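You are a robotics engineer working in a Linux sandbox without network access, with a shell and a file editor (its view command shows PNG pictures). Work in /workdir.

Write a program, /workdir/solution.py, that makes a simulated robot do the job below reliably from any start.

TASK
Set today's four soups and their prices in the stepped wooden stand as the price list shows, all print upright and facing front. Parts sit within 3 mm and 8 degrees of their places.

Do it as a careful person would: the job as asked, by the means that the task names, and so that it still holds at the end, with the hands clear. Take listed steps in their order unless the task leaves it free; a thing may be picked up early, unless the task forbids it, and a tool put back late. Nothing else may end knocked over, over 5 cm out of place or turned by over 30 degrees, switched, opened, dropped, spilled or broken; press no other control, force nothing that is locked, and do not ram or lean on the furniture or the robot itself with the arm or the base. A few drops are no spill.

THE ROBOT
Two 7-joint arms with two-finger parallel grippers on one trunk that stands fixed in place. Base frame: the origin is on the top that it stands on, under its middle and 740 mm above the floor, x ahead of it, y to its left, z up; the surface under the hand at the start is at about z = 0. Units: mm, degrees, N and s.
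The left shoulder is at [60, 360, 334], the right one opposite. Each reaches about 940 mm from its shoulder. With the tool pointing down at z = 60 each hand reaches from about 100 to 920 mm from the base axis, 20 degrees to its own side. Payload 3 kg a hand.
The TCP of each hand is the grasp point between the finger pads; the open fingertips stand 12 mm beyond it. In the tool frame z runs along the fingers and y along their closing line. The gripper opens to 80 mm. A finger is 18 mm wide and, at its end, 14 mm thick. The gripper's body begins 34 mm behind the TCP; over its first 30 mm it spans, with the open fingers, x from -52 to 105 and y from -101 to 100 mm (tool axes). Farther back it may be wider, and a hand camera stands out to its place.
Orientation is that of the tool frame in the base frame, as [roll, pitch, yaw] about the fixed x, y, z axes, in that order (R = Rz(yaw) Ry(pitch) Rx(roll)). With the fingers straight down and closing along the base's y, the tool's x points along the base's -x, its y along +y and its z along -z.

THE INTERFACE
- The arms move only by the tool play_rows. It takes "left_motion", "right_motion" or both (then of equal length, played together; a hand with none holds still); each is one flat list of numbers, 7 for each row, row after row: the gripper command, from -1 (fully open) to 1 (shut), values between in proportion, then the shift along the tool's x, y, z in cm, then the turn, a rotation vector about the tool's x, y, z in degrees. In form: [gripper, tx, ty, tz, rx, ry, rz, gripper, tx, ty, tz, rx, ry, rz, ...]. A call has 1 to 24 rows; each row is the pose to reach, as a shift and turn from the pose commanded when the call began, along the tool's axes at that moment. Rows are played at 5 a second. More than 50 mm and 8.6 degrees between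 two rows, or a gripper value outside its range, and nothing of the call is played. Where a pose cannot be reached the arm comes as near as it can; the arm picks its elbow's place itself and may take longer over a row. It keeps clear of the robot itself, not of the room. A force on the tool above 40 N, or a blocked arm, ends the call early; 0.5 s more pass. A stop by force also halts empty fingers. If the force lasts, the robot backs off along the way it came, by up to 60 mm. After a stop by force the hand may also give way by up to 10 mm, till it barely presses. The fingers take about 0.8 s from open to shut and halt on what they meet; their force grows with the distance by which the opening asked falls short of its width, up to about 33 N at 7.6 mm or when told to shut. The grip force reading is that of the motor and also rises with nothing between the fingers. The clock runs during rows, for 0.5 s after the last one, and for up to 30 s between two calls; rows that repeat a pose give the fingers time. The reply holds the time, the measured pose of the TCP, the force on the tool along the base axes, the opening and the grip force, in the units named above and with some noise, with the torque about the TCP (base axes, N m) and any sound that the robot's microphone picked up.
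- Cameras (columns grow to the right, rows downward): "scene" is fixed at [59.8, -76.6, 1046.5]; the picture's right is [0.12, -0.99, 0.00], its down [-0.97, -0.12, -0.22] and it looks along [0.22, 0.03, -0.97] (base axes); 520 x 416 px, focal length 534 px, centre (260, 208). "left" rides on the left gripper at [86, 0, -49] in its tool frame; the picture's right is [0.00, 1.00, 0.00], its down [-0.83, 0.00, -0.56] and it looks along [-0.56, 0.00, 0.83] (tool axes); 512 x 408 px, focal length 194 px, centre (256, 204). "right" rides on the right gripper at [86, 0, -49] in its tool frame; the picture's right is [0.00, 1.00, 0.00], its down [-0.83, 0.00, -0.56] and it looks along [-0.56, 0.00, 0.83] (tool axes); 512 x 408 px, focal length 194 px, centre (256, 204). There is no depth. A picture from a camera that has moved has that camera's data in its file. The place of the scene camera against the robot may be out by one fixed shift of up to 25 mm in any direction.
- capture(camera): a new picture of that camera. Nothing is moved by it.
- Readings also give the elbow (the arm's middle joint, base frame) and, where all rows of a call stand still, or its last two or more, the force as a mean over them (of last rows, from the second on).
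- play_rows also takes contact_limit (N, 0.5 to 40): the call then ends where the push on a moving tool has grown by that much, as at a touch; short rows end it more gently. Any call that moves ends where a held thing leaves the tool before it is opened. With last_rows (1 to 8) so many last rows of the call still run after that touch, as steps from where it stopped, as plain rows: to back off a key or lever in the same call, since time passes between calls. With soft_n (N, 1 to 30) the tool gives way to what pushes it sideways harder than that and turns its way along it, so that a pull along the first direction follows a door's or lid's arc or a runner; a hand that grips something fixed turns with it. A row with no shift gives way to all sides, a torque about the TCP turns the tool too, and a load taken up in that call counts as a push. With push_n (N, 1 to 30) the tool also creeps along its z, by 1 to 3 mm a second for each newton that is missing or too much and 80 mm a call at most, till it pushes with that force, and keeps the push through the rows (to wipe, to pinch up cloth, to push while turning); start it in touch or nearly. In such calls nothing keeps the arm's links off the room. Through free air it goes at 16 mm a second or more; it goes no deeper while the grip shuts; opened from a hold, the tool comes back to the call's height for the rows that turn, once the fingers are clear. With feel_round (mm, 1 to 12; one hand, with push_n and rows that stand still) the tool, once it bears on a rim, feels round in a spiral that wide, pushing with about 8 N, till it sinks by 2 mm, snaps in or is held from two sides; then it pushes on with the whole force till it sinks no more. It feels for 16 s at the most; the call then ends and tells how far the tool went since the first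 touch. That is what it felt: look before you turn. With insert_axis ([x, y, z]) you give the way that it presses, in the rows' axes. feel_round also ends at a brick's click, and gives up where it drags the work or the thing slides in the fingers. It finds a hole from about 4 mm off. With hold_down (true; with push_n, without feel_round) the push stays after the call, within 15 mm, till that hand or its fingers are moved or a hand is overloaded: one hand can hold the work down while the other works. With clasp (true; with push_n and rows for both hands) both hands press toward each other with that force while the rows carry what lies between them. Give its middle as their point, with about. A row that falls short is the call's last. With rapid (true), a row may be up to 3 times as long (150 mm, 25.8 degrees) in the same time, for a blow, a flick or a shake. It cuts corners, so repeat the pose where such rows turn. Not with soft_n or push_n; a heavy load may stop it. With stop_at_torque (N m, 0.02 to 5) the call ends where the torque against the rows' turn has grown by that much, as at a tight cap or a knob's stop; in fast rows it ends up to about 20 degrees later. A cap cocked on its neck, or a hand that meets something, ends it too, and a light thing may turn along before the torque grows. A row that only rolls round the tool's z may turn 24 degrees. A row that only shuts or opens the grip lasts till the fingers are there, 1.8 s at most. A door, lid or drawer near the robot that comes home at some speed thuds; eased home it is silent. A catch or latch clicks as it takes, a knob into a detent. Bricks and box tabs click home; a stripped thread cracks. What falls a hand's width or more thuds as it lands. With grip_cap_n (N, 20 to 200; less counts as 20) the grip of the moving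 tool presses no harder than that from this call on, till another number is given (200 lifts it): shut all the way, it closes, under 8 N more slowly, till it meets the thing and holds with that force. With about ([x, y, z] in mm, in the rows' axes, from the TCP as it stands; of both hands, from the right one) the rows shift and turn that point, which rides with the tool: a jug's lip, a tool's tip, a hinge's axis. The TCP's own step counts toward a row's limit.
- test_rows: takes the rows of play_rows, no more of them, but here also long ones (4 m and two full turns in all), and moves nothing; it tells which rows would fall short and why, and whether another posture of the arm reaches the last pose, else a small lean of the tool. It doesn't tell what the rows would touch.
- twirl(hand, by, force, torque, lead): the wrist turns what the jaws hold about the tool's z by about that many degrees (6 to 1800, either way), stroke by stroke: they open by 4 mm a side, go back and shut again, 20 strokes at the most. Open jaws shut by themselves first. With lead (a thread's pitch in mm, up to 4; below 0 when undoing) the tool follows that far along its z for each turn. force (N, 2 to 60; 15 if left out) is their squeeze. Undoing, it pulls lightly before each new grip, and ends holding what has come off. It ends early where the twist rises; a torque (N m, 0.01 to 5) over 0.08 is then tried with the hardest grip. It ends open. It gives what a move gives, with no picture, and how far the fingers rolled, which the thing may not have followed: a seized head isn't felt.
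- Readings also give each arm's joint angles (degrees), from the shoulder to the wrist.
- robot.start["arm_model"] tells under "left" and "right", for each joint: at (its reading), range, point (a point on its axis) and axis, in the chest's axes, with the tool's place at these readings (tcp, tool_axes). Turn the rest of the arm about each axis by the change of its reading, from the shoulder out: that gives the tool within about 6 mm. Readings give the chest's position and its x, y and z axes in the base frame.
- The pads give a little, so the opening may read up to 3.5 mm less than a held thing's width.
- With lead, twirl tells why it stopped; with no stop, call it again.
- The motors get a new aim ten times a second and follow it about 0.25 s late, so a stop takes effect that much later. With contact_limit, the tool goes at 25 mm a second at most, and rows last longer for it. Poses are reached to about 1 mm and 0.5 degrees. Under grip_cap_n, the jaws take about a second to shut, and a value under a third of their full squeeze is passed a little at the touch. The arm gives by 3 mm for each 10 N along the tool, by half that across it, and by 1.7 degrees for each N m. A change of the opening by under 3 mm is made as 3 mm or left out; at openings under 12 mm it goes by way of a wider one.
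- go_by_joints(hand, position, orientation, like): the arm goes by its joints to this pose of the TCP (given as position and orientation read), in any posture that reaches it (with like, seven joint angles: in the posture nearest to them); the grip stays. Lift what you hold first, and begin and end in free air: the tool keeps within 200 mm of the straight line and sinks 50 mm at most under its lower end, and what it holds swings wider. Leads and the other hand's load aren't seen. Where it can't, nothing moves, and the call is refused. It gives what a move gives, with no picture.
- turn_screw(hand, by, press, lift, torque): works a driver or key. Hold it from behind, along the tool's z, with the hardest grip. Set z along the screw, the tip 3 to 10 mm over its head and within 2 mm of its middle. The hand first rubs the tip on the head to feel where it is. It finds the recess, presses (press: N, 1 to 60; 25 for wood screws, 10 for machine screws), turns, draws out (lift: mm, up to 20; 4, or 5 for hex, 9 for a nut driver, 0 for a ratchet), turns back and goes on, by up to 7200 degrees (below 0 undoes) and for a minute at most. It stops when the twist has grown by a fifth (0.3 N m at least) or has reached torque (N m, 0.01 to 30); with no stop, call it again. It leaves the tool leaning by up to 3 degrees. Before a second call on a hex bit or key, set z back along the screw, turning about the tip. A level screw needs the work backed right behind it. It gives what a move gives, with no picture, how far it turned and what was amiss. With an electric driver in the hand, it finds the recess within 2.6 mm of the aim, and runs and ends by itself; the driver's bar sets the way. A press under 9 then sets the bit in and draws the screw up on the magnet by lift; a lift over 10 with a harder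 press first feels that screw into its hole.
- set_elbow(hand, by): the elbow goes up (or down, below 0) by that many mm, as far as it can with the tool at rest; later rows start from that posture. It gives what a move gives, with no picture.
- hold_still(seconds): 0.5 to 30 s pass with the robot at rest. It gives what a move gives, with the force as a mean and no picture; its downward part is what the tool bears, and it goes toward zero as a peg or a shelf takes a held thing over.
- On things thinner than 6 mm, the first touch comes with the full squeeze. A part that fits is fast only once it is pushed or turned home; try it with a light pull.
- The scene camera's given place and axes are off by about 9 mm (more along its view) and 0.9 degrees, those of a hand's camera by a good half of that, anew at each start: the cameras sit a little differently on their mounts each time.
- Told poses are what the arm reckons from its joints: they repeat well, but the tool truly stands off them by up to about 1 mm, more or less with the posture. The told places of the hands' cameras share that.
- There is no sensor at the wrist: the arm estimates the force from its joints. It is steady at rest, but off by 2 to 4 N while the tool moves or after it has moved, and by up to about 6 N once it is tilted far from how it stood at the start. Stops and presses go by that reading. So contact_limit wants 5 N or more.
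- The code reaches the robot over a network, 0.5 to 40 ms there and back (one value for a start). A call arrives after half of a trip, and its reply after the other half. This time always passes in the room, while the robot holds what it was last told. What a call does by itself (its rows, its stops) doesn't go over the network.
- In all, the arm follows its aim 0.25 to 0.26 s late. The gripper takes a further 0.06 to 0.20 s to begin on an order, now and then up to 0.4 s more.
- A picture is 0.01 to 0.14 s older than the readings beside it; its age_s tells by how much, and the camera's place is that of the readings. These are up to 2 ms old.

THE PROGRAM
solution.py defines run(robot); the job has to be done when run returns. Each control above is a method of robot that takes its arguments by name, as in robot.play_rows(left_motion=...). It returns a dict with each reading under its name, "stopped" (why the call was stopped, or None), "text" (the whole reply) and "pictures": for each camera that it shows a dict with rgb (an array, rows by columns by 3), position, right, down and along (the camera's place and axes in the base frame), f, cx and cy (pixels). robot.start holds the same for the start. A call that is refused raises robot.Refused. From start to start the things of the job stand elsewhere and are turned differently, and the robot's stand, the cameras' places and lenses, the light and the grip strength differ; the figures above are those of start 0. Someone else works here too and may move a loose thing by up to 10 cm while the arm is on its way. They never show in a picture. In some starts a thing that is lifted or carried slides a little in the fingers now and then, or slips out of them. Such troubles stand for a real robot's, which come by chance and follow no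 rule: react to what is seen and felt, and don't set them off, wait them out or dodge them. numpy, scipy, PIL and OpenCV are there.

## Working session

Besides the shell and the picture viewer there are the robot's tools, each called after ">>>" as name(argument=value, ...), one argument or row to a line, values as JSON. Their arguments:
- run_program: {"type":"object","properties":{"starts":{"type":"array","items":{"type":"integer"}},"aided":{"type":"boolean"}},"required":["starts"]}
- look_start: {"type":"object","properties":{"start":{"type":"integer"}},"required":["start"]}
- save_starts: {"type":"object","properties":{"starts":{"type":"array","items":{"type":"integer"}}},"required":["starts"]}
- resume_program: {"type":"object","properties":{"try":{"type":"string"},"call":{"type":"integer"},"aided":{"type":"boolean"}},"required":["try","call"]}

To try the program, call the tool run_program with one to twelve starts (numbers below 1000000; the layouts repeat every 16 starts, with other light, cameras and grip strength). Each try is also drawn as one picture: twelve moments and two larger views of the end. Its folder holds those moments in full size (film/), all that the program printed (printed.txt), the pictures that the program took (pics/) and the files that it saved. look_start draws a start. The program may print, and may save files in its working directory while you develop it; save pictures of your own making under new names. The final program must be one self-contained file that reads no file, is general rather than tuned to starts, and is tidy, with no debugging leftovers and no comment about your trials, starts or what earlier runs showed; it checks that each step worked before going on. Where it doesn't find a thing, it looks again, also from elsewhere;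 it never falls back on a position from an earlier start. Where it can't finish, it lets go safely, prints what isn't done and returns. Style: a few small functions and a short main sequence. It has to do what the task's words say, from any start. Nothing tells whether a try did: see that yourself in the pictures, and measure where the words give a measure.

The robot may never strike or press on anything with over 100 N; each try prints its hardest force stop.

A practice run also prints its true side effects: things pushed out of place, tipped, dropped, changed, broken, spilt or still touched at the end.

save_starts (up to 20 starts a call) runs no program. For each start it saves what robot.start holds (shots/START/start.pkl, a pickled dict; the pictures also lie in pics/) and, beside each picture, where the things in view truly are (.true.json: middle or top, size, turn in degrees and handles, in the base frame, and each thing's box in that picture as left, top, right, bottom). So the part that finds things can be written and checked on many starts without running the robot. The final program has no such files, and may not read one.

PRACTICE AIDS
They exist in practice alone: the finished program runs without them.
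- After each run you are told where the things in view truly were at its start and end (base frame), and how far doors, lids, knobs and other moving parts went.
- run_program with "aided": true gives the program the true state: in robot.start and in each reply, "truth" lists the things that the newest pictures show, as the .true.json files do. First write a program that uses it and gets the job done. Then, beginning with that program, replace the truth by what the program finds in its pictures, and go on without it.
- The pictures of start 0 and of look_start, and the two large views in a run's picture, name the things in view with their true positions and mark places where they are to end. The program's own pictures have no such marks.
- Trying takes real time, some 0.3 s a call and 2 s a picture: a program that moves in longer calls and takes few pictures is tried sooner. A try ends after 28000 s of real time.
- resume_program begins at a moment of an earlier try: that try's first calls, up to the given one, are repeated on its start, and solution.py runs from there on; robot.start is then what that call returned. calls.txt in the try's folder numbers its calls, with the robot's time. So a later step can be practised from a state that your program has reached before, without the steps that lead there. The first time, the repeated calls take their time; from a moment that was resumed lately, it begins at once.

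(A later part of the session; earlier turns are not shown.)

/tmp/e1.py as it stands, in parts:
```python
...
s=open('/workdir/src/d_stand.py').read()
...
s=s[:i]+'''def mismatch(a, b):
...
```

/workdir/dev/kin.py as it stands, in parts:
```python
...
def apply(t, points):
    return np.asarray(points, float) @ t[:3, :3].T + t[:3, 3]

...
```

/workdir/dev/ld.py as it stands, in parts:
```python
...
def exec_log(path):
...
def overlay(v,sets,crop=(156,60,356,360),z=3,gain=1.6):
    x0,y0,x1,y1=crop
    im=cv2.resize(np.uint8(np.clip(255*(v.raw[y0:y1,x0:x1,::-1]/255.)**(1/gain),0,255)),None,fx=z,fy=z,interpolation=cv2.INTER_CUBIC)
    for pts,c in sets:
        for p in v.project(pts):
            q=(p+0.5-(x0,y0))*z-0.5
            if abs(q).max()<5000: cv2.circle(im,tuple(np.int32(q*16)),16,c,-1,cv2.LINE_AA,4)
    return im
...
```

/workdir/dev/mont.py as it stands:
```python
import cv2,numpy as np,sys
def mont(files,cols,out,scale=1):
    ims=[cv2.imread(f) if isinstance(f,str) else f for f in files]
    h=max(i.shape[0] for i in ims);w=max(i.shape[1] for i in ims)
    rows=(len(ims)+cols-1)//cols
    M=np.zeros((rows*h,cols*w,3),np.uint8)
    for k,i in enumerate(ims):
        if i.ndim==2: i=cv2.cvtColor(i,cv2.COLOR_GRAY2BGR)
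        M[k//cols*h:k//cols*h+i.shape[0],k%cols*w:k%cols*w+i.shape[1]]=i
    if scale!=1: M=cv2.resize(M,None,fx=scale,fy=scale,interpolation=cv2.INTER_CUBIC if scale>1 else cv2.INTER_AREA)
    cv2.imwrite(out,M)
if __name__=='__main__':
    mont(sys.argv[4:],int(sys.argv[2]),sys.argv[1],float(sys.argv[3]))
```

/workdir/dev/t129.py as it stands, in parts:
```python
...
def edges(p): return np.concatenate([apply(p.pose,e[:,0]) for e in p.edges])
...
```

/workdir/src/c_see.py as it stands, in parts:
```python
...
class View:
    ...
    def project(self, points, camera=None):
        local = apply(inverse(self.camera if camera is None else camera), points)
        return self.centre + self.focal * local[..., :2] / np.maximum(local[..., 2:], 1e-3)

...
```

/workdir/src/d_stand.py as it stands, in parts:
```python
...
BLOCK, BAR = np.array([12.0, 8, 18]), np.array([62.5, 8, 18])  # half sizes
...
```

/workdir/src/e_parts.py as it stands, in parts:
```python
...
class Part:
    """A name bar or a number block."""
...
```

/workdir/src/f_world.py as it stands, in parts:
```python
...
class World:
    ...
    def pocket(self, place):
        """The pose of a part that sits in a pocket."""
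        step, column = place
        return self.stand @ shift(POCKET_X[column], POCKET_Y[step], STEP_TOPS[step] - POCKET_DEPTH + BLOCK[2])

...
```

>>> run_program(
  starts=[171,172,174,176,178,181,182,184],
)

```text
start 171: the program ran to its end; ended at 3878 s after 2097 calls; force stops 0; side effects: none; picture: runs/038_start171/film.png
truly, at the start (base frame, mm): price stand middle [309.0, 4.0, 44.0], turned 5.0 degrees; clam chowder name bar middle [420.0, 217.0, 18.0], turned -81.0 degrees; number one block middle [443.0, -152.0, 18.0], turned 83.0 degrees; number two block middle [273.0, -535.0, 18.0], turned -15.0 degrees; number nine block middle [414.0, -380.0, 18.0], turned -91.0 degrees; number nine block middle [506.0, -191.0, 18.0], turned -141.0 degrees; number eight block middle [399.0, -423.0, 18.0], turned -70.0 degrees; number four block middle [337.0, -251.0, 18.0], turned -162.0 degrees; number nine block middle [438.0, -331.0, 18.0], turned 73.0 degrees; tortilla name bar middle [215.0, 292.0, 18.0], turned 83.0 degrees; number one block middle [327.0, -158.0, 18.0], turned 140.0 degrees; number zero block middle [263.0, -246.0, 18.0], turned 92.0 degrees; number four block middle [383.0, -278.0, 18.0], turned -108.0 degrees; number nine block middle [210.0, -212.0, 18.0], turned -30.0 degrees; black bean name bar middle [298.0, 256.0, 18.0], turned -84.0 degrees; number four block middle [210.0, -395.0, 18.0], turned 52.0 degrees
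truly, at the end (base frame, mm): price stand middle [308.0, 4.0, 44.0], turned 5.0 degrees; clam chowder name bar middle [223.0, 64.0, 91.0], turned 5.0 degrees; number one block middle [336.0, -26.0, 51.0], turned 6.0 degrees; number two block middle [357.0, 76.0, 91.0], turned 6.0 degrees; number nine block middle [443.0, -67.0, 31.0], turned 5.0 degrees; number nine block middle [429.0, 83.0, 91.0], turned 5.0 degrees; tomato basil name bar middle [228.0, 15.0, 71.0], turned 5.0 degrees; number eight block middle [361.0, 26.0, 71.0], turned 5.0 degrees; number four block middle [410.0, -20.0, 51.0], turned 5.0 degrees; number nine block middle [439.0, -17.0, 51.0], turned 5.0 degrees; tortilla name bar middle [232.0, -36.0, 51.0], turned 5.0 degrees; number one block middle [327.0, 73.0, 91.0], turned 6.0 degrees; number zero block middle [366.0, -24.0, 51.0], turned 5.0 degrees; number four block middle [404.0, 30.0, 71.0], turned 5.0 degrees; number nine block middle [434.0, 33.0, 71.0], turned 5.0 degrees; black bean name bar middle [238.0, -86.0, 31.0], turned 5.0 degrees
Looking again: the hand met something on its way down
Looking again: a part slipped out of the fingers
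Looking again: the hand met something on its way down
Looking again: the hand met something on its way down
Looking again: a part slipped out of the fingers
Looking again: a part did not stay where it was set down
Looking again: the hand met something on its way down
Looking again: the hand met something on its way down
Looking again: a part did not stay where it was set down
rss 626 real 3725 cpu 1003 pics 332

start 172: the program ran to its end; ended at 1588 s after 1014 calls; force stops 0; side effects: none; picture: runs/038_start172/film.png
truly, at the start (base frame, mm): price stand middle [341.0, 69.0, 44.0], turned -89.0 degrees; clam chowder name bar middle [480.0, 181.0, 18.0], turned -85.0 degrees; number one block middle [440.0, -252.0, 18.0], turned 155.0 degrees; number two block middle [68.0, -125.0, 18.0], turned 22.0 degrees; number nine block middle [401.0, -412.0, 18.0], turned -12.0 degrees; number nine block middle [374.0, -277.0, 18.0], turned -179.0 degrees; tomato basil name bar middle [138.0, 210.0, 18.0], turned 112.0 degrees; number eight block middle [287.0, -367.0, 18.0], turned -14.0 degrees; number four block middle [80.0, -25.0, 18.0], turned -43.0 degrees; number nine block middle [479.0, -80.0, 18.0], turned 92.0 degrees; tortilla name bar middle [565.0, 340.0, 18.0], turned -77.0 degrees; number one block middle [158.0, 70.0, 18.0], turned -179.0 degrees; number zero block middle [282.0, -160.0, 18.0], turned 113.0 degrees; number four block middle [137.0, -237.0, 18.0], turned 99.0 degrees; number nine block middle [407.0, -188.0, 18.0], turned 168.0 degrees; black bean name bar middle [224.0, 355.0, 18.0], turned -12.0 degrees
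truly, at the end (base frame, mm): price stand middle [341.0, 69.0, 44.0], turned -89.0 degrees; clam chowder name bar middle [407.0, 149.0, 91.0], turned -89.0 degrees; number one block middle [409.0, 45.0, 91.0], turned -89.0 degrees; number two block middle [409.0, 14.0, 91.0], turned -89.0 degrees; number nine block middle [311.0, -60.0, 51.0], turned -89.0 degrees; number nine block middle [410.0, -28.0, 91.0], turned -89.0 degrees; tomato basil name bar middle [357.0, 147.0, 71.0], turned -89.0 degrees; number eight block middle [360.0, 13.0, 71.0], turned -89.0 degrees; number four block middle [310.0, -30.0, 51.0], turned -89.0 degrees; number nine block middle [361.0, -59.0, 71.0], turned -89.0 degrees; tortilla name bar middle [307.0, 147.0, 51.0], turned -89.0 degrees; number one block middle [309.0, 43.0, 51.0], turned -88.0 degrees; number zero block middle [309.0, 13.0, 51.0], turned -89.0 degrees; number four block middle [260.0, -32.0, 31.0], turned -89.0 degrees; number nine block middle [261.0, -61.0, 31.0], turned -89.0 degrees; black bean name bar middle [256.0, 146.0, 31.0], turned -89.0 degrees
rss 651 real 1531 cpu 233 pics 145

start 174: the program ran to its end; ended at 1734 s after 1076 calls; force stops 0; side effects: none; picture: runs/038_start174/film.png
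truly, at the start (base frame, mm): price stand middle [315.0, -63.0, 44.0], turned -89.0 degrees; clam chowder name bar middle [83.0, 161.0, 18.0], turned -1.0 degrees; number one block middle [130.0, -453.0, 18.0], turned -107.0 degrees; number two block middle [370.0, -545.0, 18.0], turned 104.0 degrees; number nine block middle [461.0, -177.0, 18.0], turned 23.0 degrees; number nine block middle [450.0, 98.0, 18.0], turned 157.0 degrees; tomato basil name bar middle [392.0, 243.0, 18.0], turned 100.0 degrees; number eight block middle [494.0, -310.0, 18.0], turned -121.0 degrees; number four block middle [488.0, 51.0, 18.0], turned 13.0 degrees; tortilla name bar middle [510.0, 220.0, 18.0], turned -4.0 degrees; number one block middle [300.0, -531.0, 18.0], turned -175.0 degrees; number zero block middle [405.0, -353.0, 18.0], turned -136.0 degrees; number four block middle [241.0, -331.0, 18.0], turned -12.0 degrees; number nine block middle [479.0, -228.0, 18.0], turned -125.0 degrees; number nine block middle [322.0, -272.0, 18.0], turned -107.0 degrees; number four block middle [209.0, -260.0, 18.0], turned 151.0 degrees
truly, at the end (base frame, mm): price stand middle [314.0, -63.0, 44.0], turned -88.0 degrees; clam chowder name bar middle [380.0, 17.0, 91.0], turned -88.0 degrees; number one block middle [283.0, -89.0, 51.0], turned -89.0 degrees; number two block middle [383.0, -116.0, 91.0], turned -89.0 degrees; number nine block middle [335.0, -191.0, 71.0], turned -89.0 degrees; number nine block middle [285.0, -192.0, 51.0], turned -88.0 degrees; tomato basil name bar middle [329.0, 17.0, 71.0], turned -89.0 degrees; number eight block middle [333.0, -118.0, 71.0], turned -88.0 degrees; number four block middle [334.0, -161.0, 71.0], turned -88.0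 degrees; number nine block middle [385.0, -189.0, 91.0], turned -89.0 degrees; tortilla name bar middle [279.0, 15.0, 51.0], turned -88.0 degrees; number one block middle [382.0, -86.0, 91.0], turned -88.0 degrees; number zero block middle [283.0, -118.0, 51.0], turned -88.0 degrees; number four block middle [284.0, -162.0, 51.0], turned -89.0 degrees; number nine block middle [235.0, -193.0, 31.0], turned -89.0 degrees; number nine block middle [384.0, -159.0, 91.0], turned -88.0 degrees
Looking again: the stand has been moved
rss 601 real 1727 cpu 314 pics 156

start 176: the program ran to its end; ended at 2230 s after 1327 calls; force stops 0; side effects: none; picture: runs/038_start176/film.png
truly, at the start (base frame, mm): price stand middle [237.0, -7.0, 44.0], turned -177.0 degrees; clam chowder name bar middle [150.0, 207.0, 18.0], turned 81.0 degrees; number two block middle [88.0, -213.0, 18.0], turned -111.0 degrees; number nine block middle [517.0, -345.0, 18.0], turned 124.0 degrees; number nine block middle [358.0, -356.0, 18.0], turned 164.0 degrees; tomato basil name bar middle [294.0, 262.0, 18.0], turned -88.0 degrees; number eight block middle [381.0, -169.0, 18.0], turned -57.0 degrees; number four block middle [327.0, -277.0, 18.0], turned 93.0 degrees; number nine block middle [446.0, -334.0, 18.0], turned -149.0 degrees; tortilla name bar middle [508.0, 236.0, 18.0], turned -30.0 degrees; number one block middle [493.0, -247.0, 18.0], turned -114.0 degrees; number zero block middle [324.0, -160.0, 18.0], turned -66.0 degrees; number four block middle [218.0, -274.0, 18.0], turned -86.0 degrees; number nine block middle [217.0, -232.0, 18.0], turned -82.0 degrees; black bean name bar middle [461.0, 16.0, 18.0], turned -57.0 degrees; number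 nine block middle [372.0, -313.0, 18.0], turned -168.0 degrees
truly, at the end (base frame, mm): price stand middle [237.0, -7.0, 44.0], turned -177.0 degrees; clam chowder name bar middle [320.0, -70.0, 91.0], turned -177.0 degrees; number one block middle [210.0, 25.0, 51.0], turned -177.0 degrees; number two block middle [186.0, -77.0, 91.0], turned -177.0 degrees; number nine block middle [106.0, 69.0, 31.0], turned -177.0 degrees; number nine block middle [110.0, -30.0, 71.0], turned -177.0 degrees; tomato basil name bar middle [318.0, -20.0, 71.0], turned -177.0 degrees; number eight block middle [184.0, -27.0, 71.0], turned -177.0 degrees; number four block middle [136.0, 71.0, 31.0], turned -176.0 degrees; number nine block middle [113.0, -81.0, 91.0], turned -177.0 degrees; tortilla name bar middle [315.0, 30.0, 51.0], turned -177.0 degrees; number one block middle [216.0, -76.0, 91.0], turned -177.0 degrees; number zero block middle [181.0, 24.0, 51.0], turned -177.0 degrees; number four block middle [138.0, 21.0, 51.0], turned -177.0 degrees; number nine block middle [143.0, -79.0, 91.0], turned -177.0 degrees; black bean name bar middle [312.0, 80.0, 31.0], turned -177.0 degrees
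Looking again: a part slipped out of the fingers
Looking again: a part slipped out of the fingers
rss 651 real 2192 cpu 448 pics 184

start 178: the program ran to its end; ended at 1712 s after 1087 calls; force stops 0; side effects: none; picture: runs/038_start178/film.png
truly, at the start (base frame, mm): price stand middle [358.0, -42.0, 44.0], turned -91.0 degrees; clam chowder name bar middle [279.0, 304.0, 18.0], turned -96.0 degrees; number one block middle [271.0, -434.0, 18.0], turned 99.0 degrees; number two block middle [173.0, -178.0, 18.0], turned 84.0 degrees; number nine block middle [219.0, -169.0, 18.0], turned -31.0 degrees; number nine block middle [294.0, -502.0, 18.0], turned 148.0 degrees; tomato basil name bar middle [118.0, -31.0, 18.0], turned -179.0 degrees; number four block middle [486.0, -532.0, 18.0], turned 113.0 degrees; number nine block middle [145.0, -462.0, 18.0], turned 166.0 degrees; tortilla name bar middle [401.0, 231.0, 18.0], turned -100.0 degrees; number one block middle [388.0, -313.0, 18.0], turned -125.0 degrees; number zero block middle [521.0, -328.0, 18.0], turned 137.0 degrees; number four block middle [151.0, -235.0, 18.0], turned -166.0 degrees; number nine block middle [189.0, -112.0, 18.0], turned 142.0 degrees; black bean name bar middle [161.0, 85.0, 18.0], turned 32.0 degrees; number four block middle [426.0, -372.0, 18.0], turned -165.0 degrees
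truly, at the end (base frame, mm): price stand middle [358.0, -42.0, 44.0], turned -91.0 degrees; clam chowder name bar middle [427.0, 37.0, 91.0], turned -91.0 degrees; number one block middle [324.0, -66.0, 51.0], turned -91.0 degrees; number two block middle [424.0, -97.0, 91.0], turned -91.0 degrees; number nine block middle [323.0, -169.0, 51.0], turned -91.0 degrees; number nine block middle [422.0, -170.0, 91.0], turned -91.0 degrees; tomato basil name bar middle [377.0, 37.0, 71.0], turned -91.0 degrees; number eight block middle [374.0, -97.0, 71.0], turned -92.0 degrees; number four block middle [323.0, -138.0, 51.0], turned -91.0 degrees; number nine block middle [273.0, -168.0, 31.0], turned -91.0 degrees; tortilla name bar middle [327.0, 38.0, 51.0], turned -91.0 degrees; number one block middle [425.0, -68.0, 91.0], turned -91.0 degrees; number zero block middle [323.0, -95.0, 51.0], turned -91.0 degrees; number four block middle [274.0, -138.0, 31.0], turned -91.0 degrees; number nine block middle [274.0, -95.0, 31.0], turned -91.0 degrees; black bean name bar middle [276.0, 39.0, 31.0], turned -91.0 degrees
rss 713 real 1659 cpu 239 pics 159

start 181: the program ran to its end; ended at 1750 s after 1079 calls; force stops 0; side effects: none; picture: runs/038_start181/film.png
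truly, at the start (base frame, mm): price stand middle [279.0, -43.0, 44.0], turned -2.0 degrees; clam chowder name bar middle [529.0, 233.0, 18.0], turned 89.0 degrees; number one block middle [459.0, -478.0, 18.0], turned 108.0 degrees; number two block middle [358.0, -351.0, 18.0], turned -143.0 degrees; number nine block middle [308.0, -412.0, 18.0], turned -92.0 degrees; number nine block middle [364.0, -288.0, 18.0], turned 14.0 degrees; tomato basil name bar middle [124.0, 178.0, 18.0], turned -64.0 degrees; number eight block middle [484.0, -231.0, 18.0], turned 17.0 degrees; number four block middle [276.0, -212.0, 18.0], turned -117.0 degrees; number nine block middle [242.0, -295.0, 18.0], turned 120.0 degrees; tortilla name bar middle [415.0, 173.0, 18.0], turned -125.0 degrees; number zero block middle [294.0, -470.0, 18.0], turned 66.0 degrees; number four block middle [209.0, -241.0, 18.0], turned 92.0 degrees; number nine block middle [386.0, -470.0, 18.0], turned 59.0 degrees; black bean name bar middle [263.0, 210.0, 18.0], turned -118.0 degrees; number nine block middle [256.0, -516.0, 18.0], turned 53.0 degrees
truly, at the end (base frame, mm): price stand middle [279.0, -42.0, 44.0], turned -2.0 degrees; clam chowder name bar middle [203.0, 28.0, 91.0], turned -2.0 degrees; number one block middle [303.0, -76.0, 51.0], turned -2.0 degrees; number two block middle [337.0, 22.0, 91.0], turned -2.0 degrees; number nine block middle [380.0, 21.0, 91.0], turned -2.0 degrees; number nine block middle [404.0, -130.0, 31.0], turned -2.0 degrees; tomato basil name bar middle [201.0, -22.0, 71.0], turned -2.0 degrees; number eight block middle [335.0, -27.0, 71.0], turned -2.0 degrees; number four block middle [374.0, -129.0, 31.0], turned -2.0 degrees; number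 nine block middle [405.0, -80.0, 51.0], turned -2.0 degrees; tortilla name bar middle [199.0, -72.0, 51.0], turned -2.0 degrees; number one block middle [306.0, 24.0, 91.0], turned -3.0 degrees; number zero block middle [332.0, -77.0, 51.0], turned -2.0 degrees; number four block middle [375.0, -79.0, 51.0], turned -2.0 degrees; number nine block middle [410.0, 20.0, 91.0], turned -2.0 degrees; black bean name bar middle [197.0, -122.0, 31.0], turned -2.0 degrees
Looking again: the hand met something on its way down
rss 613 real 1746 cpu 315 pics 164

start 182: the program ran to its end; ended at 1563 s after 1011 calls; force stops 0; side effects: none; picture: runs/038_start182/film.png
truly, at the start (base frame, mm): price stand middle [337.0, 201.0, 44.0], turned -90.0 degrees; clam chowder name bar middle [411.0, 492.0, 18.0], turned 85.0 degrees; number one block middle [116.0, -26.0, 18.0], turned 153.0 degrees; number two block middle [110.0, 94.0, 18.0], turned 3.0 degrees; number nine block middle [352.0, -227.0, 18.0], turned 91.0 degrees; number nine block middle [438.0, -24.0, 18.0], turned -145.0 degrees; tomato basil name bar middle [148.0, 187.0, 18.0], turned -84.0 degrees; number eight block middle [356.0, -59.0, 18.0], turned -148.0 degrees; number four block middle [423.0, -88.0, 18.0], turned -43.0 degrees; number nine block middle [71.0, 164.0, 18.0], turned 78.0 degrees; tortilla name bar middle [305.0, 583.0, 18.0], turned 171.0 degrees; number one block middle [393.0, 7.0, 18.0], turned -29.0 degrees; number zero block middle [203.0, -103.0, 18.0], turned 176.0 degrees; number four block middle [239.0, -263.0, 18.0], turned -9.0 degrees; number nine block middle [179.0, -158.0, 18.0], turned -41.0 degrees; black bean name bar middle [185.0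, 513.0, 18.0], turned 74.0 degrees
truly, at the end (base frame, mm): price stand middle [337.0, 201.0, 44.0], turned -90.0 degrees; clam chowder name bar middle [405.0, 280.0, 91.0], turned -91.0 degrees; number one block middle [405.0, 175.0, 91.0], turned -90.0 degrees; number two block middle [404.0, 145.0, 91.0], turned -90.0 degrees; number nine block middle [254.0, 75.0, 31.0], turned -91.0 degrees; number nine block middle [403.0, 103.0, 91.0], turned -90.0 degrees; tomato basil name bar middle [355.0, 281.0, 71.0], turned -90.0 degrees; number eight block middle [354.0, 146.0, 71.0], turned -91.0 degrees; number four block middle [253.0, 104.0, 31.0], turned -90.0 degrees; number nine block middle [304.0, 74.0, 51.0], turned -90.0 degrees; tortilla name bar middle [305.0, 280.0, 51.0], turned -90.0 degrees; number one block middle [304.0, 177.0, 51.0], turned -90.0 degrees; number zero block middle [304.0, 146.0, 51.0], turned -90.0 degrees; number four block middle [353.0, 104.0, 71.0], turned -91.0 degrees; number nine block middle [254.0, 147.0, 31.0], turned -91.0 degrees; black bean name bar middle [255.0, 281.0, 31.0], turned -90.0 degrees
rss 726 real 1609 cpu 272 pics 146

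start 184: the program ran to its end; ended at 1931 s after 1155 calls; force stops 0; side effects: none; picture: runs/038_start184/film.png
truly, at the start (base frame, mm): price stand middle [367.0, 30.0, 44.0], turned -93.0 degrees; clam chowder name bar middle [409.0, 292.0, 18.0], turned -70.0 degrees; number one block middle [139.0, 97.0, 18.0], turned -162.0 degrees; number two block middle [409.0, -325.0, 18.0], turned -72.0 degrees; number nine block middle [366.0, -445.0, 18.0], turned 88.0 degrees; number nine block middle [367.0, -220.0, 18.0], turned -106.0 degrees; tomato basil name bar middle [505.0, 422.0, 18.0], turned -159.0 degrees; number eight block middle [109.0, -46.0, 18.0], turned -80.0 degrees; number four block middle [221.0, -218.0, 18.0], turned 12.0 degrees; number nine block middle [202.0, 44.0, 18.0], turned -3.0 degrees; tortilla name bar middle [52.0, 209.0, 18.0], turned -146.0 degrees; number one block middle [222.0, -121.0, 18.0], turned -45.0 degrees; number zero block middle [464.0, -177.0, 18.0], turned -103.0 degrees; number four block middle [237.0, -324.0, 18.0], turned -75.0 degrees; number nine block middle [409.0, -397.0, 18.0], turned 166.0 degrees; black bean name bar middle [192.0, 240.0, 18.0], turned 88.0 degrees
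truly, at the end (base frame, mm): price stand middle [367.0, 30.0, 44.0], turned -93.0 degrees; clam chowder name bar middle [437.0, 106.0, 91.0], turned -93.0 degrees; number one block middle [333.0, 7.0, 51.0], turned -93.0 degrees; number two block middle [431.0, -28.0, 91.0], turned -93.0 degrees; number nine block middle [277.0, -93.0, 31.0], turned -93.0 degrees; number nine block middle [282.0, -21.0, 31.0], turned -93.0 degrees; tomato basil name bar middle [387.0, 108.0, 71.0], turned -93.0 degrees; number eight block middle [381.0, -25.0, 71.0], turned -93.0 degrees; number four block middle [328.0, -66.0, 51.0], turned -93.0 degrees; number nine block middle [427.0, -101.0, 91.0], turned -94.0 degrees; tortilla name bar middle [338.0, 111.0, 51.0], turned -93.0 degrees; number one block middle [432.0, 2.0, 91.0], turned -93.0 degrees; number zero block middle [332.0, -23.0, 51.0], turned -93.0 degrees; number four block middle [379.0, -69.0, 71.0], turned -93.0 degrees; number nine block middle [428.0, -72.0, 91.0], turned -93.0 degrees; black bean name bar middle [288.0, 114.0, 31.0], turned -93.0 degrees
Looking again: a part slipped out of the fingers
rss 626 real 1844 cpu 384 pics 170
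```

```bash
cd /workdir; for s in 171 181; do echo == $s; grep -B4 -A1 "met something" runs/038_start$s/notes.txt | cut -c1-200; done | head -60; echo; grep -h -A1 -E "seated .* [14] 0\.(0[4-9]|[1-9])" runs/038_*/notes.txt | grep -E "seated .* [235] " | cut -c1-150 | head -40; cd dev; python endcheck.py /tmp/a.png ../runs/038_start* | tail -3
```

```text
== 171
1340 113 c839 == (3, 4) right [220.7, -460.4] 275.86 0.3400000035762787
1353 114 c846 take 0.98 [-0.0, -0.1, -2.8] [-28.0, -22.0, 1.0, 169.0, -5.0, 68.0, -5.0]
1361 114 c851 gripped 16 16.0 16.0 [0.5, 0.2, 0.1, 0.2, -0.2, -0.2]
1373 115 c858 aim 0.85 [2.2, 0.3, -0.0]
1376 115 c862 !!Misfit the hand met something on its way down [432, 84, 128] persevere/work/fill_next/deliver/insert/lower
1393 115 c871 set [-0.4, 0.1, -0.3]
--
1846 154 c1084 == (3, 4) left [323.5, -224.1] 50.24 0.5699999928474426
1862 155 c1093 take 0.78 [-0.9, -0.2, -0.1] [54.0, 29.0, 13.0, 106.0, -8.0, 46.0, -194.0]
1870 155 c1098 gripped 16 16.0 16.0 [0.2, -0.1, -0.1, 0.3, 0.1, 0.0]
1883 156 c1106 aim 0.64 [-0.8, 0.3, -0.0]
1886 156 c1110 !!Misfit the hand met something on its way down [433, 83, 120] persevere/work/fill_next/deliver/insert/lower
1904 156 c1120 set [0.2, 0.5, 0.2]
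--
2096 178 c1211 == (3, 4) left [354.9, -224.2] 44.2 0.5699999928474426
2116 179 c1215 take 0.69 [-0.0, 0.3, -1.3] [61.0, 30.0, 3.0, 103.0, -2.0, 47.0, -21.0]
2124 179 c1220 gripped 16 16.0 16.0 [0.2, -0.3, 0.7, 0.2, -0.0, 0.3]
2133 180 c1226 aim 0.78 [0.6, 0.4, -0.0]
2136 180 c1230 !!Misfit the hand met something on its way down [433, 83, 122] persevere/work/fill_next/deliver/insert/lower
2149 180 c1238 set [-0.2, 0.1, 0.7]
--
2863 248 c1575 == (3, 4) left [325.0, -189.5] 90.84 0.5199999809265137
2875 249 c1582 take 0.82 [-0.4, -0.3, -2.4] [48.0, 22.0, 15.0, 122.0, 2.0, 26.0, -33.0]
2883 249 c1587 gripped 16 16.0 16.0 [-0.3, -0.4, 0.1, -0.0, -0.1, -0.1]
2891 250 c1593 aim 0.81 [0.8, 0.1, -0.1]
2895 250 c1597 !!Misfit the hand met something on its way down [434, 83, 120] persevere/work/fill_next/deliver/insert/lower
2908 250 c1605 set [-0.3, 0.7, -0.0]
--
3043 262 c1663 == (3, 4) right [321.1, -189.4] 103.14 0.5199999809265137
3065 263 c1670 take 0.77 [-0.1, 0.0, 6.8] [-8.0, -15.0, 42.0, 164.0, 21.0, 30.0, -71.0]
3076 263 c1677 gripped 16 16.0 16.0 [-0.4, -0.6, 0.3, -0.1, 0.2, 0.0]
3086 264 c1684 aim 0.88 [-0.8, 0.5, -0.2]
3089 264 c1688 !!Misfit the hand met something on its way down [432, 84, 122] persevere/work/fill_next/deliver/insert/lower
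3102 264 c1696 set [-0.7, -0.3, 0.2]
== 181
1039  95 c671 seated [377.2, -29.0, 71.0] 1 -0.04 [75.0] [71.4, 57.5]
1039  95 c671 == (2, 4) right [255.4, -516.1] 271.12 0.6700000166893005
1046  96 c675 take 0.88 [1.1, -0.3, -1.3] [20.0, -28.0, -48.0, 168.0, -58.0, 55.0, -34.0]
1050  96 c679 STOP play_rows stopped in row 5 (right hand): the arm was blocked (arm near the robot's body); the commanded pose i [233.3, 359.9, 975.6] [265.2, -515.2, 57.4]
1053  96 c679 !!Misfit the hand met something on its way down [265, -515, 57] persevere/work/fill_next/deliver/take/lower
1138 106 c725 inspect (0, 0) 2.6 0.29

1515 130 c932 seated [400.3, 80.2, 91.0] 5 -0.07 [28.9] [23.1, 13.3]
1702 146 c1010 seated [400.3, 80.1, 91.0] 5 -0.07 [31.1] [24.4, 15.0]
2029 171 c1187 seated [366.7, -23.4, 51.0] 5 -0.19 [46.4] [23.2, 27.4]
2284 195 c1302 seated [400.4, 80.1, 91.0] 5 0.0 [27.0] [30.2, 22.6]
2495 217 c1399 seated [400.1, 80.0, 91.0] 5 -0.07 [24.2] [23.1, 20.8]
2717 236 c1500 seated [366.7, -23.5, 51.0] 5 -0.22 [50.0] [22.7, 28.1]
2735 241 c1515 seated [400.3, 80.0, 91.0] 5 -0.07 [25.0] [22.8, 16.8]
3225 279 c1758 seated [400.2, 80.0, 91.0] 5 -0.08 [17.5] [22.4, 15.7]
3813 330 c2086 seated [405.0, 30.5, 71.0] 5 -0.24 [57.0] [32.6, 24.3]
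 974  87 c596 seated [310.6, -60.3, 51.0] 5 -0.17 [56.2] [34.0, 38.7]
1212 112 c784 seated [360.8, -59.6, 71.0] 5 -0.31 [66.0] [25.5, 34.9]
1173 104 c712 seated [282.9, -118.6, 51.0] 5 -0.24 [56.6] [22.8, 32.8]
1678 155 c1070 seated [284.1, -161.7, 51.0] 5 -0.24 [46.9] [23.2, 18.4]
 765  75 c453 seated [273.6, -137.2, 31.0] 5 -0.27 [61.5] [34.1, 26.9]
1017  99 c636 seated [324.8, -95.0, 51.0] 5 -0.24 [62.5] [38.1, 33.1]
1646 156 c1073 seated [373.6, -139.4, 71.0] 5 -0.27 [57.7] [30.5, 22.9]
1481 137 c953 seated [379.2, 21.5, 91.0] 5 -0.18 [55.0] [34.1, 36.5]
1647 156 c1047 seated [376.1, -79.2, 51.0] 5 -0.17 [60.5] [43.2, 37.7]
1684 161 c1062 seated [379.9, 20.8, 91.0] 5 -0.2 [46.5] [26.7, 21.2]
 663  65 c372 seated [253.1, 105.6, 31.0] 5 -0.31 [62.4] [31.2, 26.4]
1375 116 c815 seated [328.8, -68.1, 51.0] 5 -0.23 [52.5] [29.6, 20.0]
1408 121 c836 seated [337.3, 108.4, 51.0] 5 -0.96 [96.2, 96.0, 95.6] []
1865 166 c1134 seated [429.1, -72.5, 91.0] 5 -0.27 [57.2] [30.6, 29.8]
```

View /tmp/a.png

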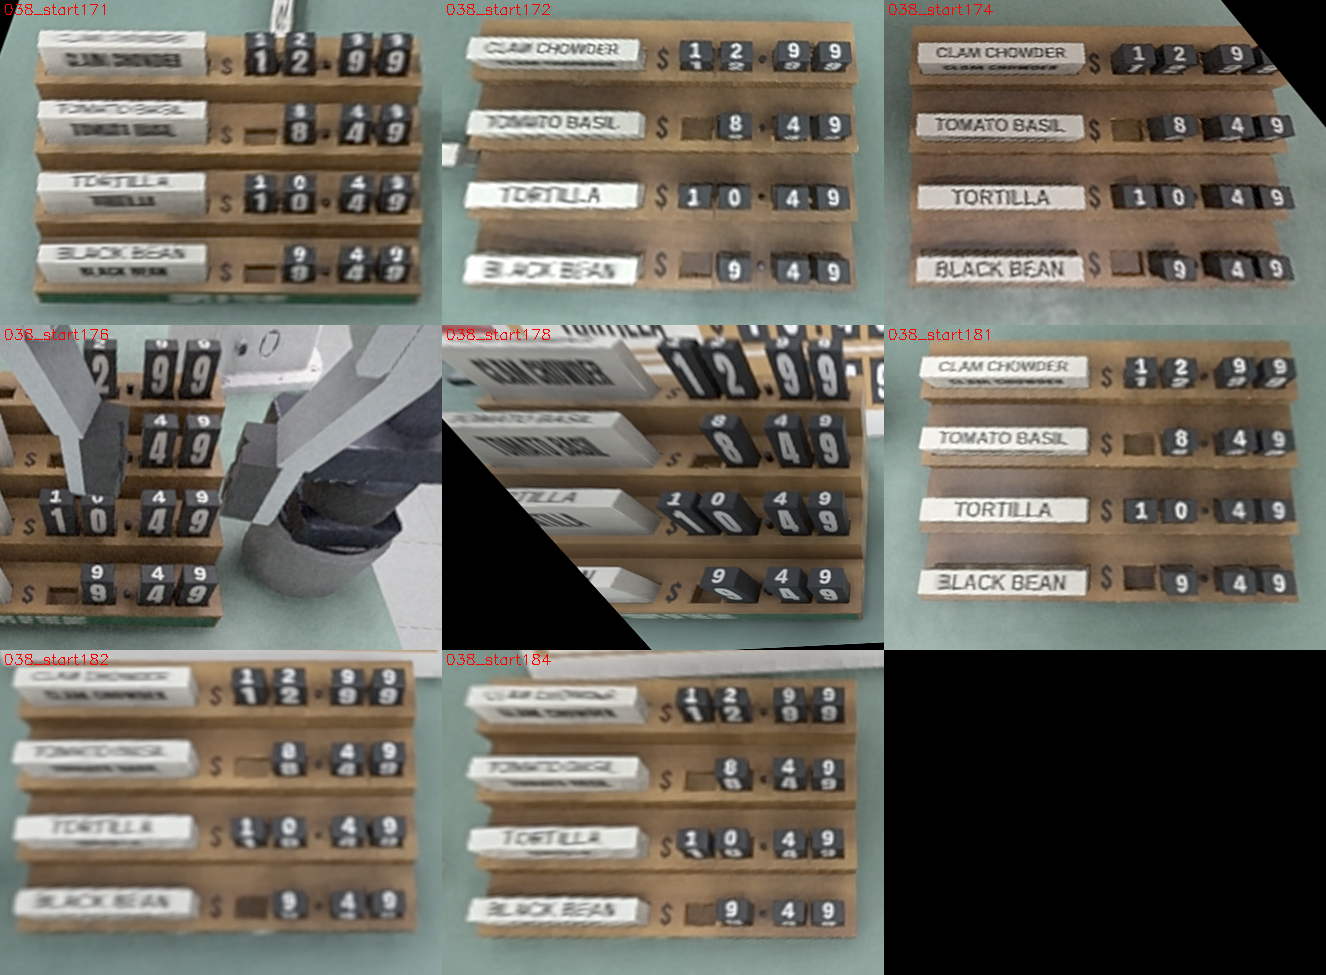

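```bash
cd /workdir; grep -n -A14 "== (3, 3)" runs/038_start171/notes.txt | cut -c1-180 | head -50; grep -E "inspect \(3, 3\)|stray|!!|relay|room|seated .40[01]\.., (79|8.)\.., 91" runs/038_start171/notes.txt | cut -c1-170; cd dev; cat > t141.py <<'E'
from ld import *
d,rig,w,view=exec_log('/workdir/runs/038_start171')
ims=[]
for i in [109,110,111,112,114]+list(range(125,130)):
    v=view(i); w.stand=v.s['stand']; pl=(3,3); P=w.pocket(pl); p=Part(BLOCK if pl[1] else BAR,P)
    c=v.project(P[:3,3]).astype(int) if i>109 else (256,150); r=66; x0=int(np.clip(c[0]-r,0,512-2*r)); y0=int(np.clip(c[1]-r,0,408-2*r))
    ims.append(cv2.resize(overlay(v,[(apply(P,p.edges[2][:,0]),(0,0,255))],(x0,y0,x0+2*r,y0+2*r),z=200//r),(360,360)))
cv2.imwrite('/tmp/a.png',np.vstack([np.hstack(ims[:5]),np.hstack(ims[5:])]))
E
python t141.py
```

```text
150:1280 109 c803 == (3, 3) left [506.4, -190.6] 187.87 0.7300000190734863
151-1294 110 c811 take 0.73 [1.0, 0.5, -3.1] [60.0, 44.0, -1.0, 81.0, -37.0, 67.0, -62.0]
152-1303 110 c816 gripped 16 16.0 16.0 [0.2, -0.6, -0.1, 0.1, -0.0, -0.3]
153-1312 111 c823 aim 0.81 [-0.6, 0.2, 0.1]
154-1317 112 c829 aim 0.71 [-0.5, -0.4, 0.0]
155-1319 112 c833 insert [-0.3, -0.4, 8.9, 0.0, -0.0, 0.4] [2.2, -0.3, 1.5]
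156-1336 112 c834 felt [5.8, 0.5, 3.0, -1.1, -0.1, 0.0] None
157-1340 113 c839 aim 0.73 [0.3, 0.3, -0.1]
158-1340 113 c839 seated [398.8, 79.9, 91.0] 1 -0.19 [70.0] [51.0, 28.6]
159-1340 113 c839 == (3, 4) right [220.7, -460.4] 275.86 0.3400000035762787
160-1353 114 c846 take 0.98 [-0.0, -0.1, -2.8] [-28.0, -22.0, 1.0, 169.0, -5.0, 68.0, -5.0]
161-1361 114 c851 gripped 16 16.0 16.0 [0.5, 0.2, 0.1, 0.2, -0.2, -0.2]
162-1373 115 c858 aim 0.85 [2.2, 0.3, -0.0]
163-1376 115 c862 !!Misfit the hand met something on its way down [432, 84, 128] persevere/work/fill_next/deliver/insert/lower
164-1393 115 c871 set [-0.4, 0.1, -0.3]
--
558:3515 302 c1906 == (3, 3) right [390.8, -215.7] 43.75 0.699999988079071
559-3542 303 c1913 take 1.0 [0.4, -0.3, 1.5] [22.0, -11.0, 2.0, 163.0, 1.0, 28.0, -62.0]
560-3551 303 c1918 gripped 16 16.0 16.0 [0.4, 0.1, 0.2, -0.3, -0.3, 0.0]
561-3559 304 c1924 aim 0.91 [-0.2, 0.6, -0.4]
562-3564 305 c1930 aim 0.86 [-0.8, -0.5, 0.3]
563-3567 305 c1934 insert [0.4, 0.2, -1.4, -0.2, 0.3, 0.1] [-0.2, -1.6, 2.7]
564-3571 306 c1939 aim 0.84 [0.6, 0.5, -0.2]
565-3571 306 c1939 seated [400.1, 80.2, 91.0] 1 -0.27 [82.5] [53.1, 55.3]
566-3571 306 c1939 relay right [494.3, -77.4, 12.0] [-1.0, -0.0, -0.0] [390.0, -190.0, 12.0] 61.48 60.25
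567-3577 307 c1943 take 0.92 [0.0, 0.0, -0.0] [30.0, 13.0, 4.0, 134.0, -2.0, 33.0, 34.0]
568-3587 307 c1948 gripped 16 16.0 16.0 [-0.3, -0.2, 0.3, -0.1, -0.0, -0.3]
569-3599 307 c1955 set [-0.3, 0.2, -0.4]
570-3605 308 c1961 stands [0.0, 0.8, 0.9, 1.0, 0.0, -0.0]
571-3615 309 c1967 relay left [390.9, -189.7, 12.0] [-1.0, -0.0, -0.0] [390.0, -190.0, 20.2] 151.01 66.39
572-3620 310 c1971 take 0.94 [0.0, -0.5, 0.0] [31.0, 41.0, 27.0, 91.0, 2.0, 65.0, -127.0]
 328  33 c171 !!NoWay no free way for the right arm [287, -452, 104] look_around/look_around/survey/read_parts/look/travel
 422  40 c206 relay right [106.5, 234.4, 18.0] [-0.0, -0.0, 1.0] [390.0, 385.5, 18.0] 511.29 34.55
 611  51 c311 relay right [209.8, -394.6, 18.0] [-0.0, 0.0, 1.0] [460.0, -505.0, 18.0] 286.06 18.71
1376 115 c862 !!Misfit the hand met something on its way down [432, 84, 128] persevere/work/fill_next/deliver/insert/lower
1468 125 c916 inspect (3, 3) 2.19 0.45
1468 125 c916 seated [400.3, 80.2, 91.0] 4 0.07 [39.5] [42.9, 46.8]
1515 130 c932 seated [400.3, 80.2, 91.0] 5 -0.07 [28.9] [23.1, 13.3]
1575 132 c951 !!Trouble a part slipped out of the fingers [390, -331, 134] deliver/take/visit/slide/call
1655 141 c994 inspect (3, 3) 2.18 0.43
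1655 141 c994 seated [400.3, 80.1, 91.0] 4 0.14 [36.2] [43.6, 50.3]
1702 146 c1010 seated [400.3, 80.1, 91.0] 5 -0.07 [31.1] [24.4, 15.0]
1722 148 c1016 relay left [297.8, -281.7, 8.0] [-0.0, -1.0, 0.0] [320.0, -225.0, 8.0] 147.53 85.92
1792 151 c1049 relay right [321.9, -225.3, 8.0] [-0.0, -1.0, 0.0] [320.0, -225.0, 19.3] 178.66 14.04
1886 156 c1110 !!Misfit the hand met something on its way down [433, 83, 120] persevere/work/fill_next/deliver/insert/lower
2029 171 c1187 inspect (3, 3) 2.22 0.41
2029 171 c1187 seated [400.4, 80.0, 91.0] 4 0.03 [45.4] [36.6, 48.7]
2068 176 c1202 seated [400.4, 80.0, 91.0] 5 -0.07 [22.3] [23.1, 19.3]
2136 180 c1230 !!Misfit the hand met something on its way down [433, 83, 122] persevere/work/fill_next/deliver/insert/lower
2234 190 c1286 inspect (3, 3) 2.17 0.43
2234 190 c1286 seated [400.4, 80.1, 91.0] 4 0.08 [34.9] [40.9, 42.9]
2284 195 c1302 seated [400.4, 80.1, 91.0] 5 0.0 [27.0] [30.2, 22.6]
2354 198 c1327 !!Trouble a part slipped out of the fingers [356, -225, 141] deliver/take/visit/slide/call
2476 212 c1384 inspect (3, 3) 2.21 0.42
2476 212 c1384 seated [400.1, 80.0, 91.0] 4 0.08 [41.6] [38.4, 49.4]
2495 217 c1399 seated [400.1, 80.0, 91.0] 5 -0.07 [24.2] [23.1, 20.8]
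2531 220 c1413 relay left [313.5, -138.9, 8.0] [-0.0, -1.0, -0.0] [320.0, -190.0, 8.0] 144.61 84.36
2590 222 c1441 !!Trouble a part did not stay where it was set down [263, -228, 127] run/persevere/work/fill_next/relay/set_down
2717 236 c1500 inspect (3, 3) 2.23 0.38
2717 236 c1500 seated [400.3, 80.0, 91.0] 4 0.06 [44.1] [37.2, 50.0]
2735 241 c1515 seated [400.3, 80.0, 91.0] 5 -0.07 [25.0] [22.8, 16.8]
2774 244 c1531 relay left [320.9, -190.0, 8.0] [-0.0, -1.0, 0.0] [320.0, -190.0, 19.3] 251.07 32.6
2895 250 c1597 !!Misfit the hand met something on its way down [434, 83, 120] persevere/work/fill_next/deliver/insert/lower
2996 260 c1653 inspect (3, 3) 2.2 0.39
2996 260 c1653 seated [400.2, 80.1, 91.0] 4 0.03 [42.1] [42.1, 44.9]
3089 264 c1688 !!Misfit the hand met something on its way down [432, 84, 122] persevere/work/fill_next/deliver/insert/lower
3181 274 c1743 inspect (3, 3) 2.17 0.45
3181 274 c1743 seated [400.2, 80.0, 91.0] 4 0.06 [37.5] [39.0, 43.6]
3225 279 c1758 seated [400.2, 80.0, 91.0] 5 -0.08 [17.5] [22.4, 15.7]
3320 284 c1803 !!NoWay a part did not go into its pocket [430, 82, 108] run/persevere/work/fill_next/deliver/insert
3348 285 c1822 !!Trouble a part did not stay where it was set down [472, -279, 174] run/run/persevere/work/free_hands/set_down
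3422 294 c1864 inspect (3, 3) 0.0 2.81
3571 306 c1939 seated [400.1, 80.2, 91.0] 1 -0.27 [82.5] [53.1, 55.3]
3571 306 c1939 relay right [494.3, -77.4, 12.0] [-1.0, -0.0, -0.0] [390.0, -190.0, 12.0] 61.48 60.25
3615 309 c1967 relay left [390.9, -189.7, 12.0] [-1.0, -0.0, -0.0] [390.0, -190.0, 20.2] 151.01 66.39
3813 330 c2086 inspect (3, 3) 1.8 0.4
3813 330 c2086 seated [400.5, 80.3, 91.0] 4 -0.08 [59.4] [51.0, 41.5]
```

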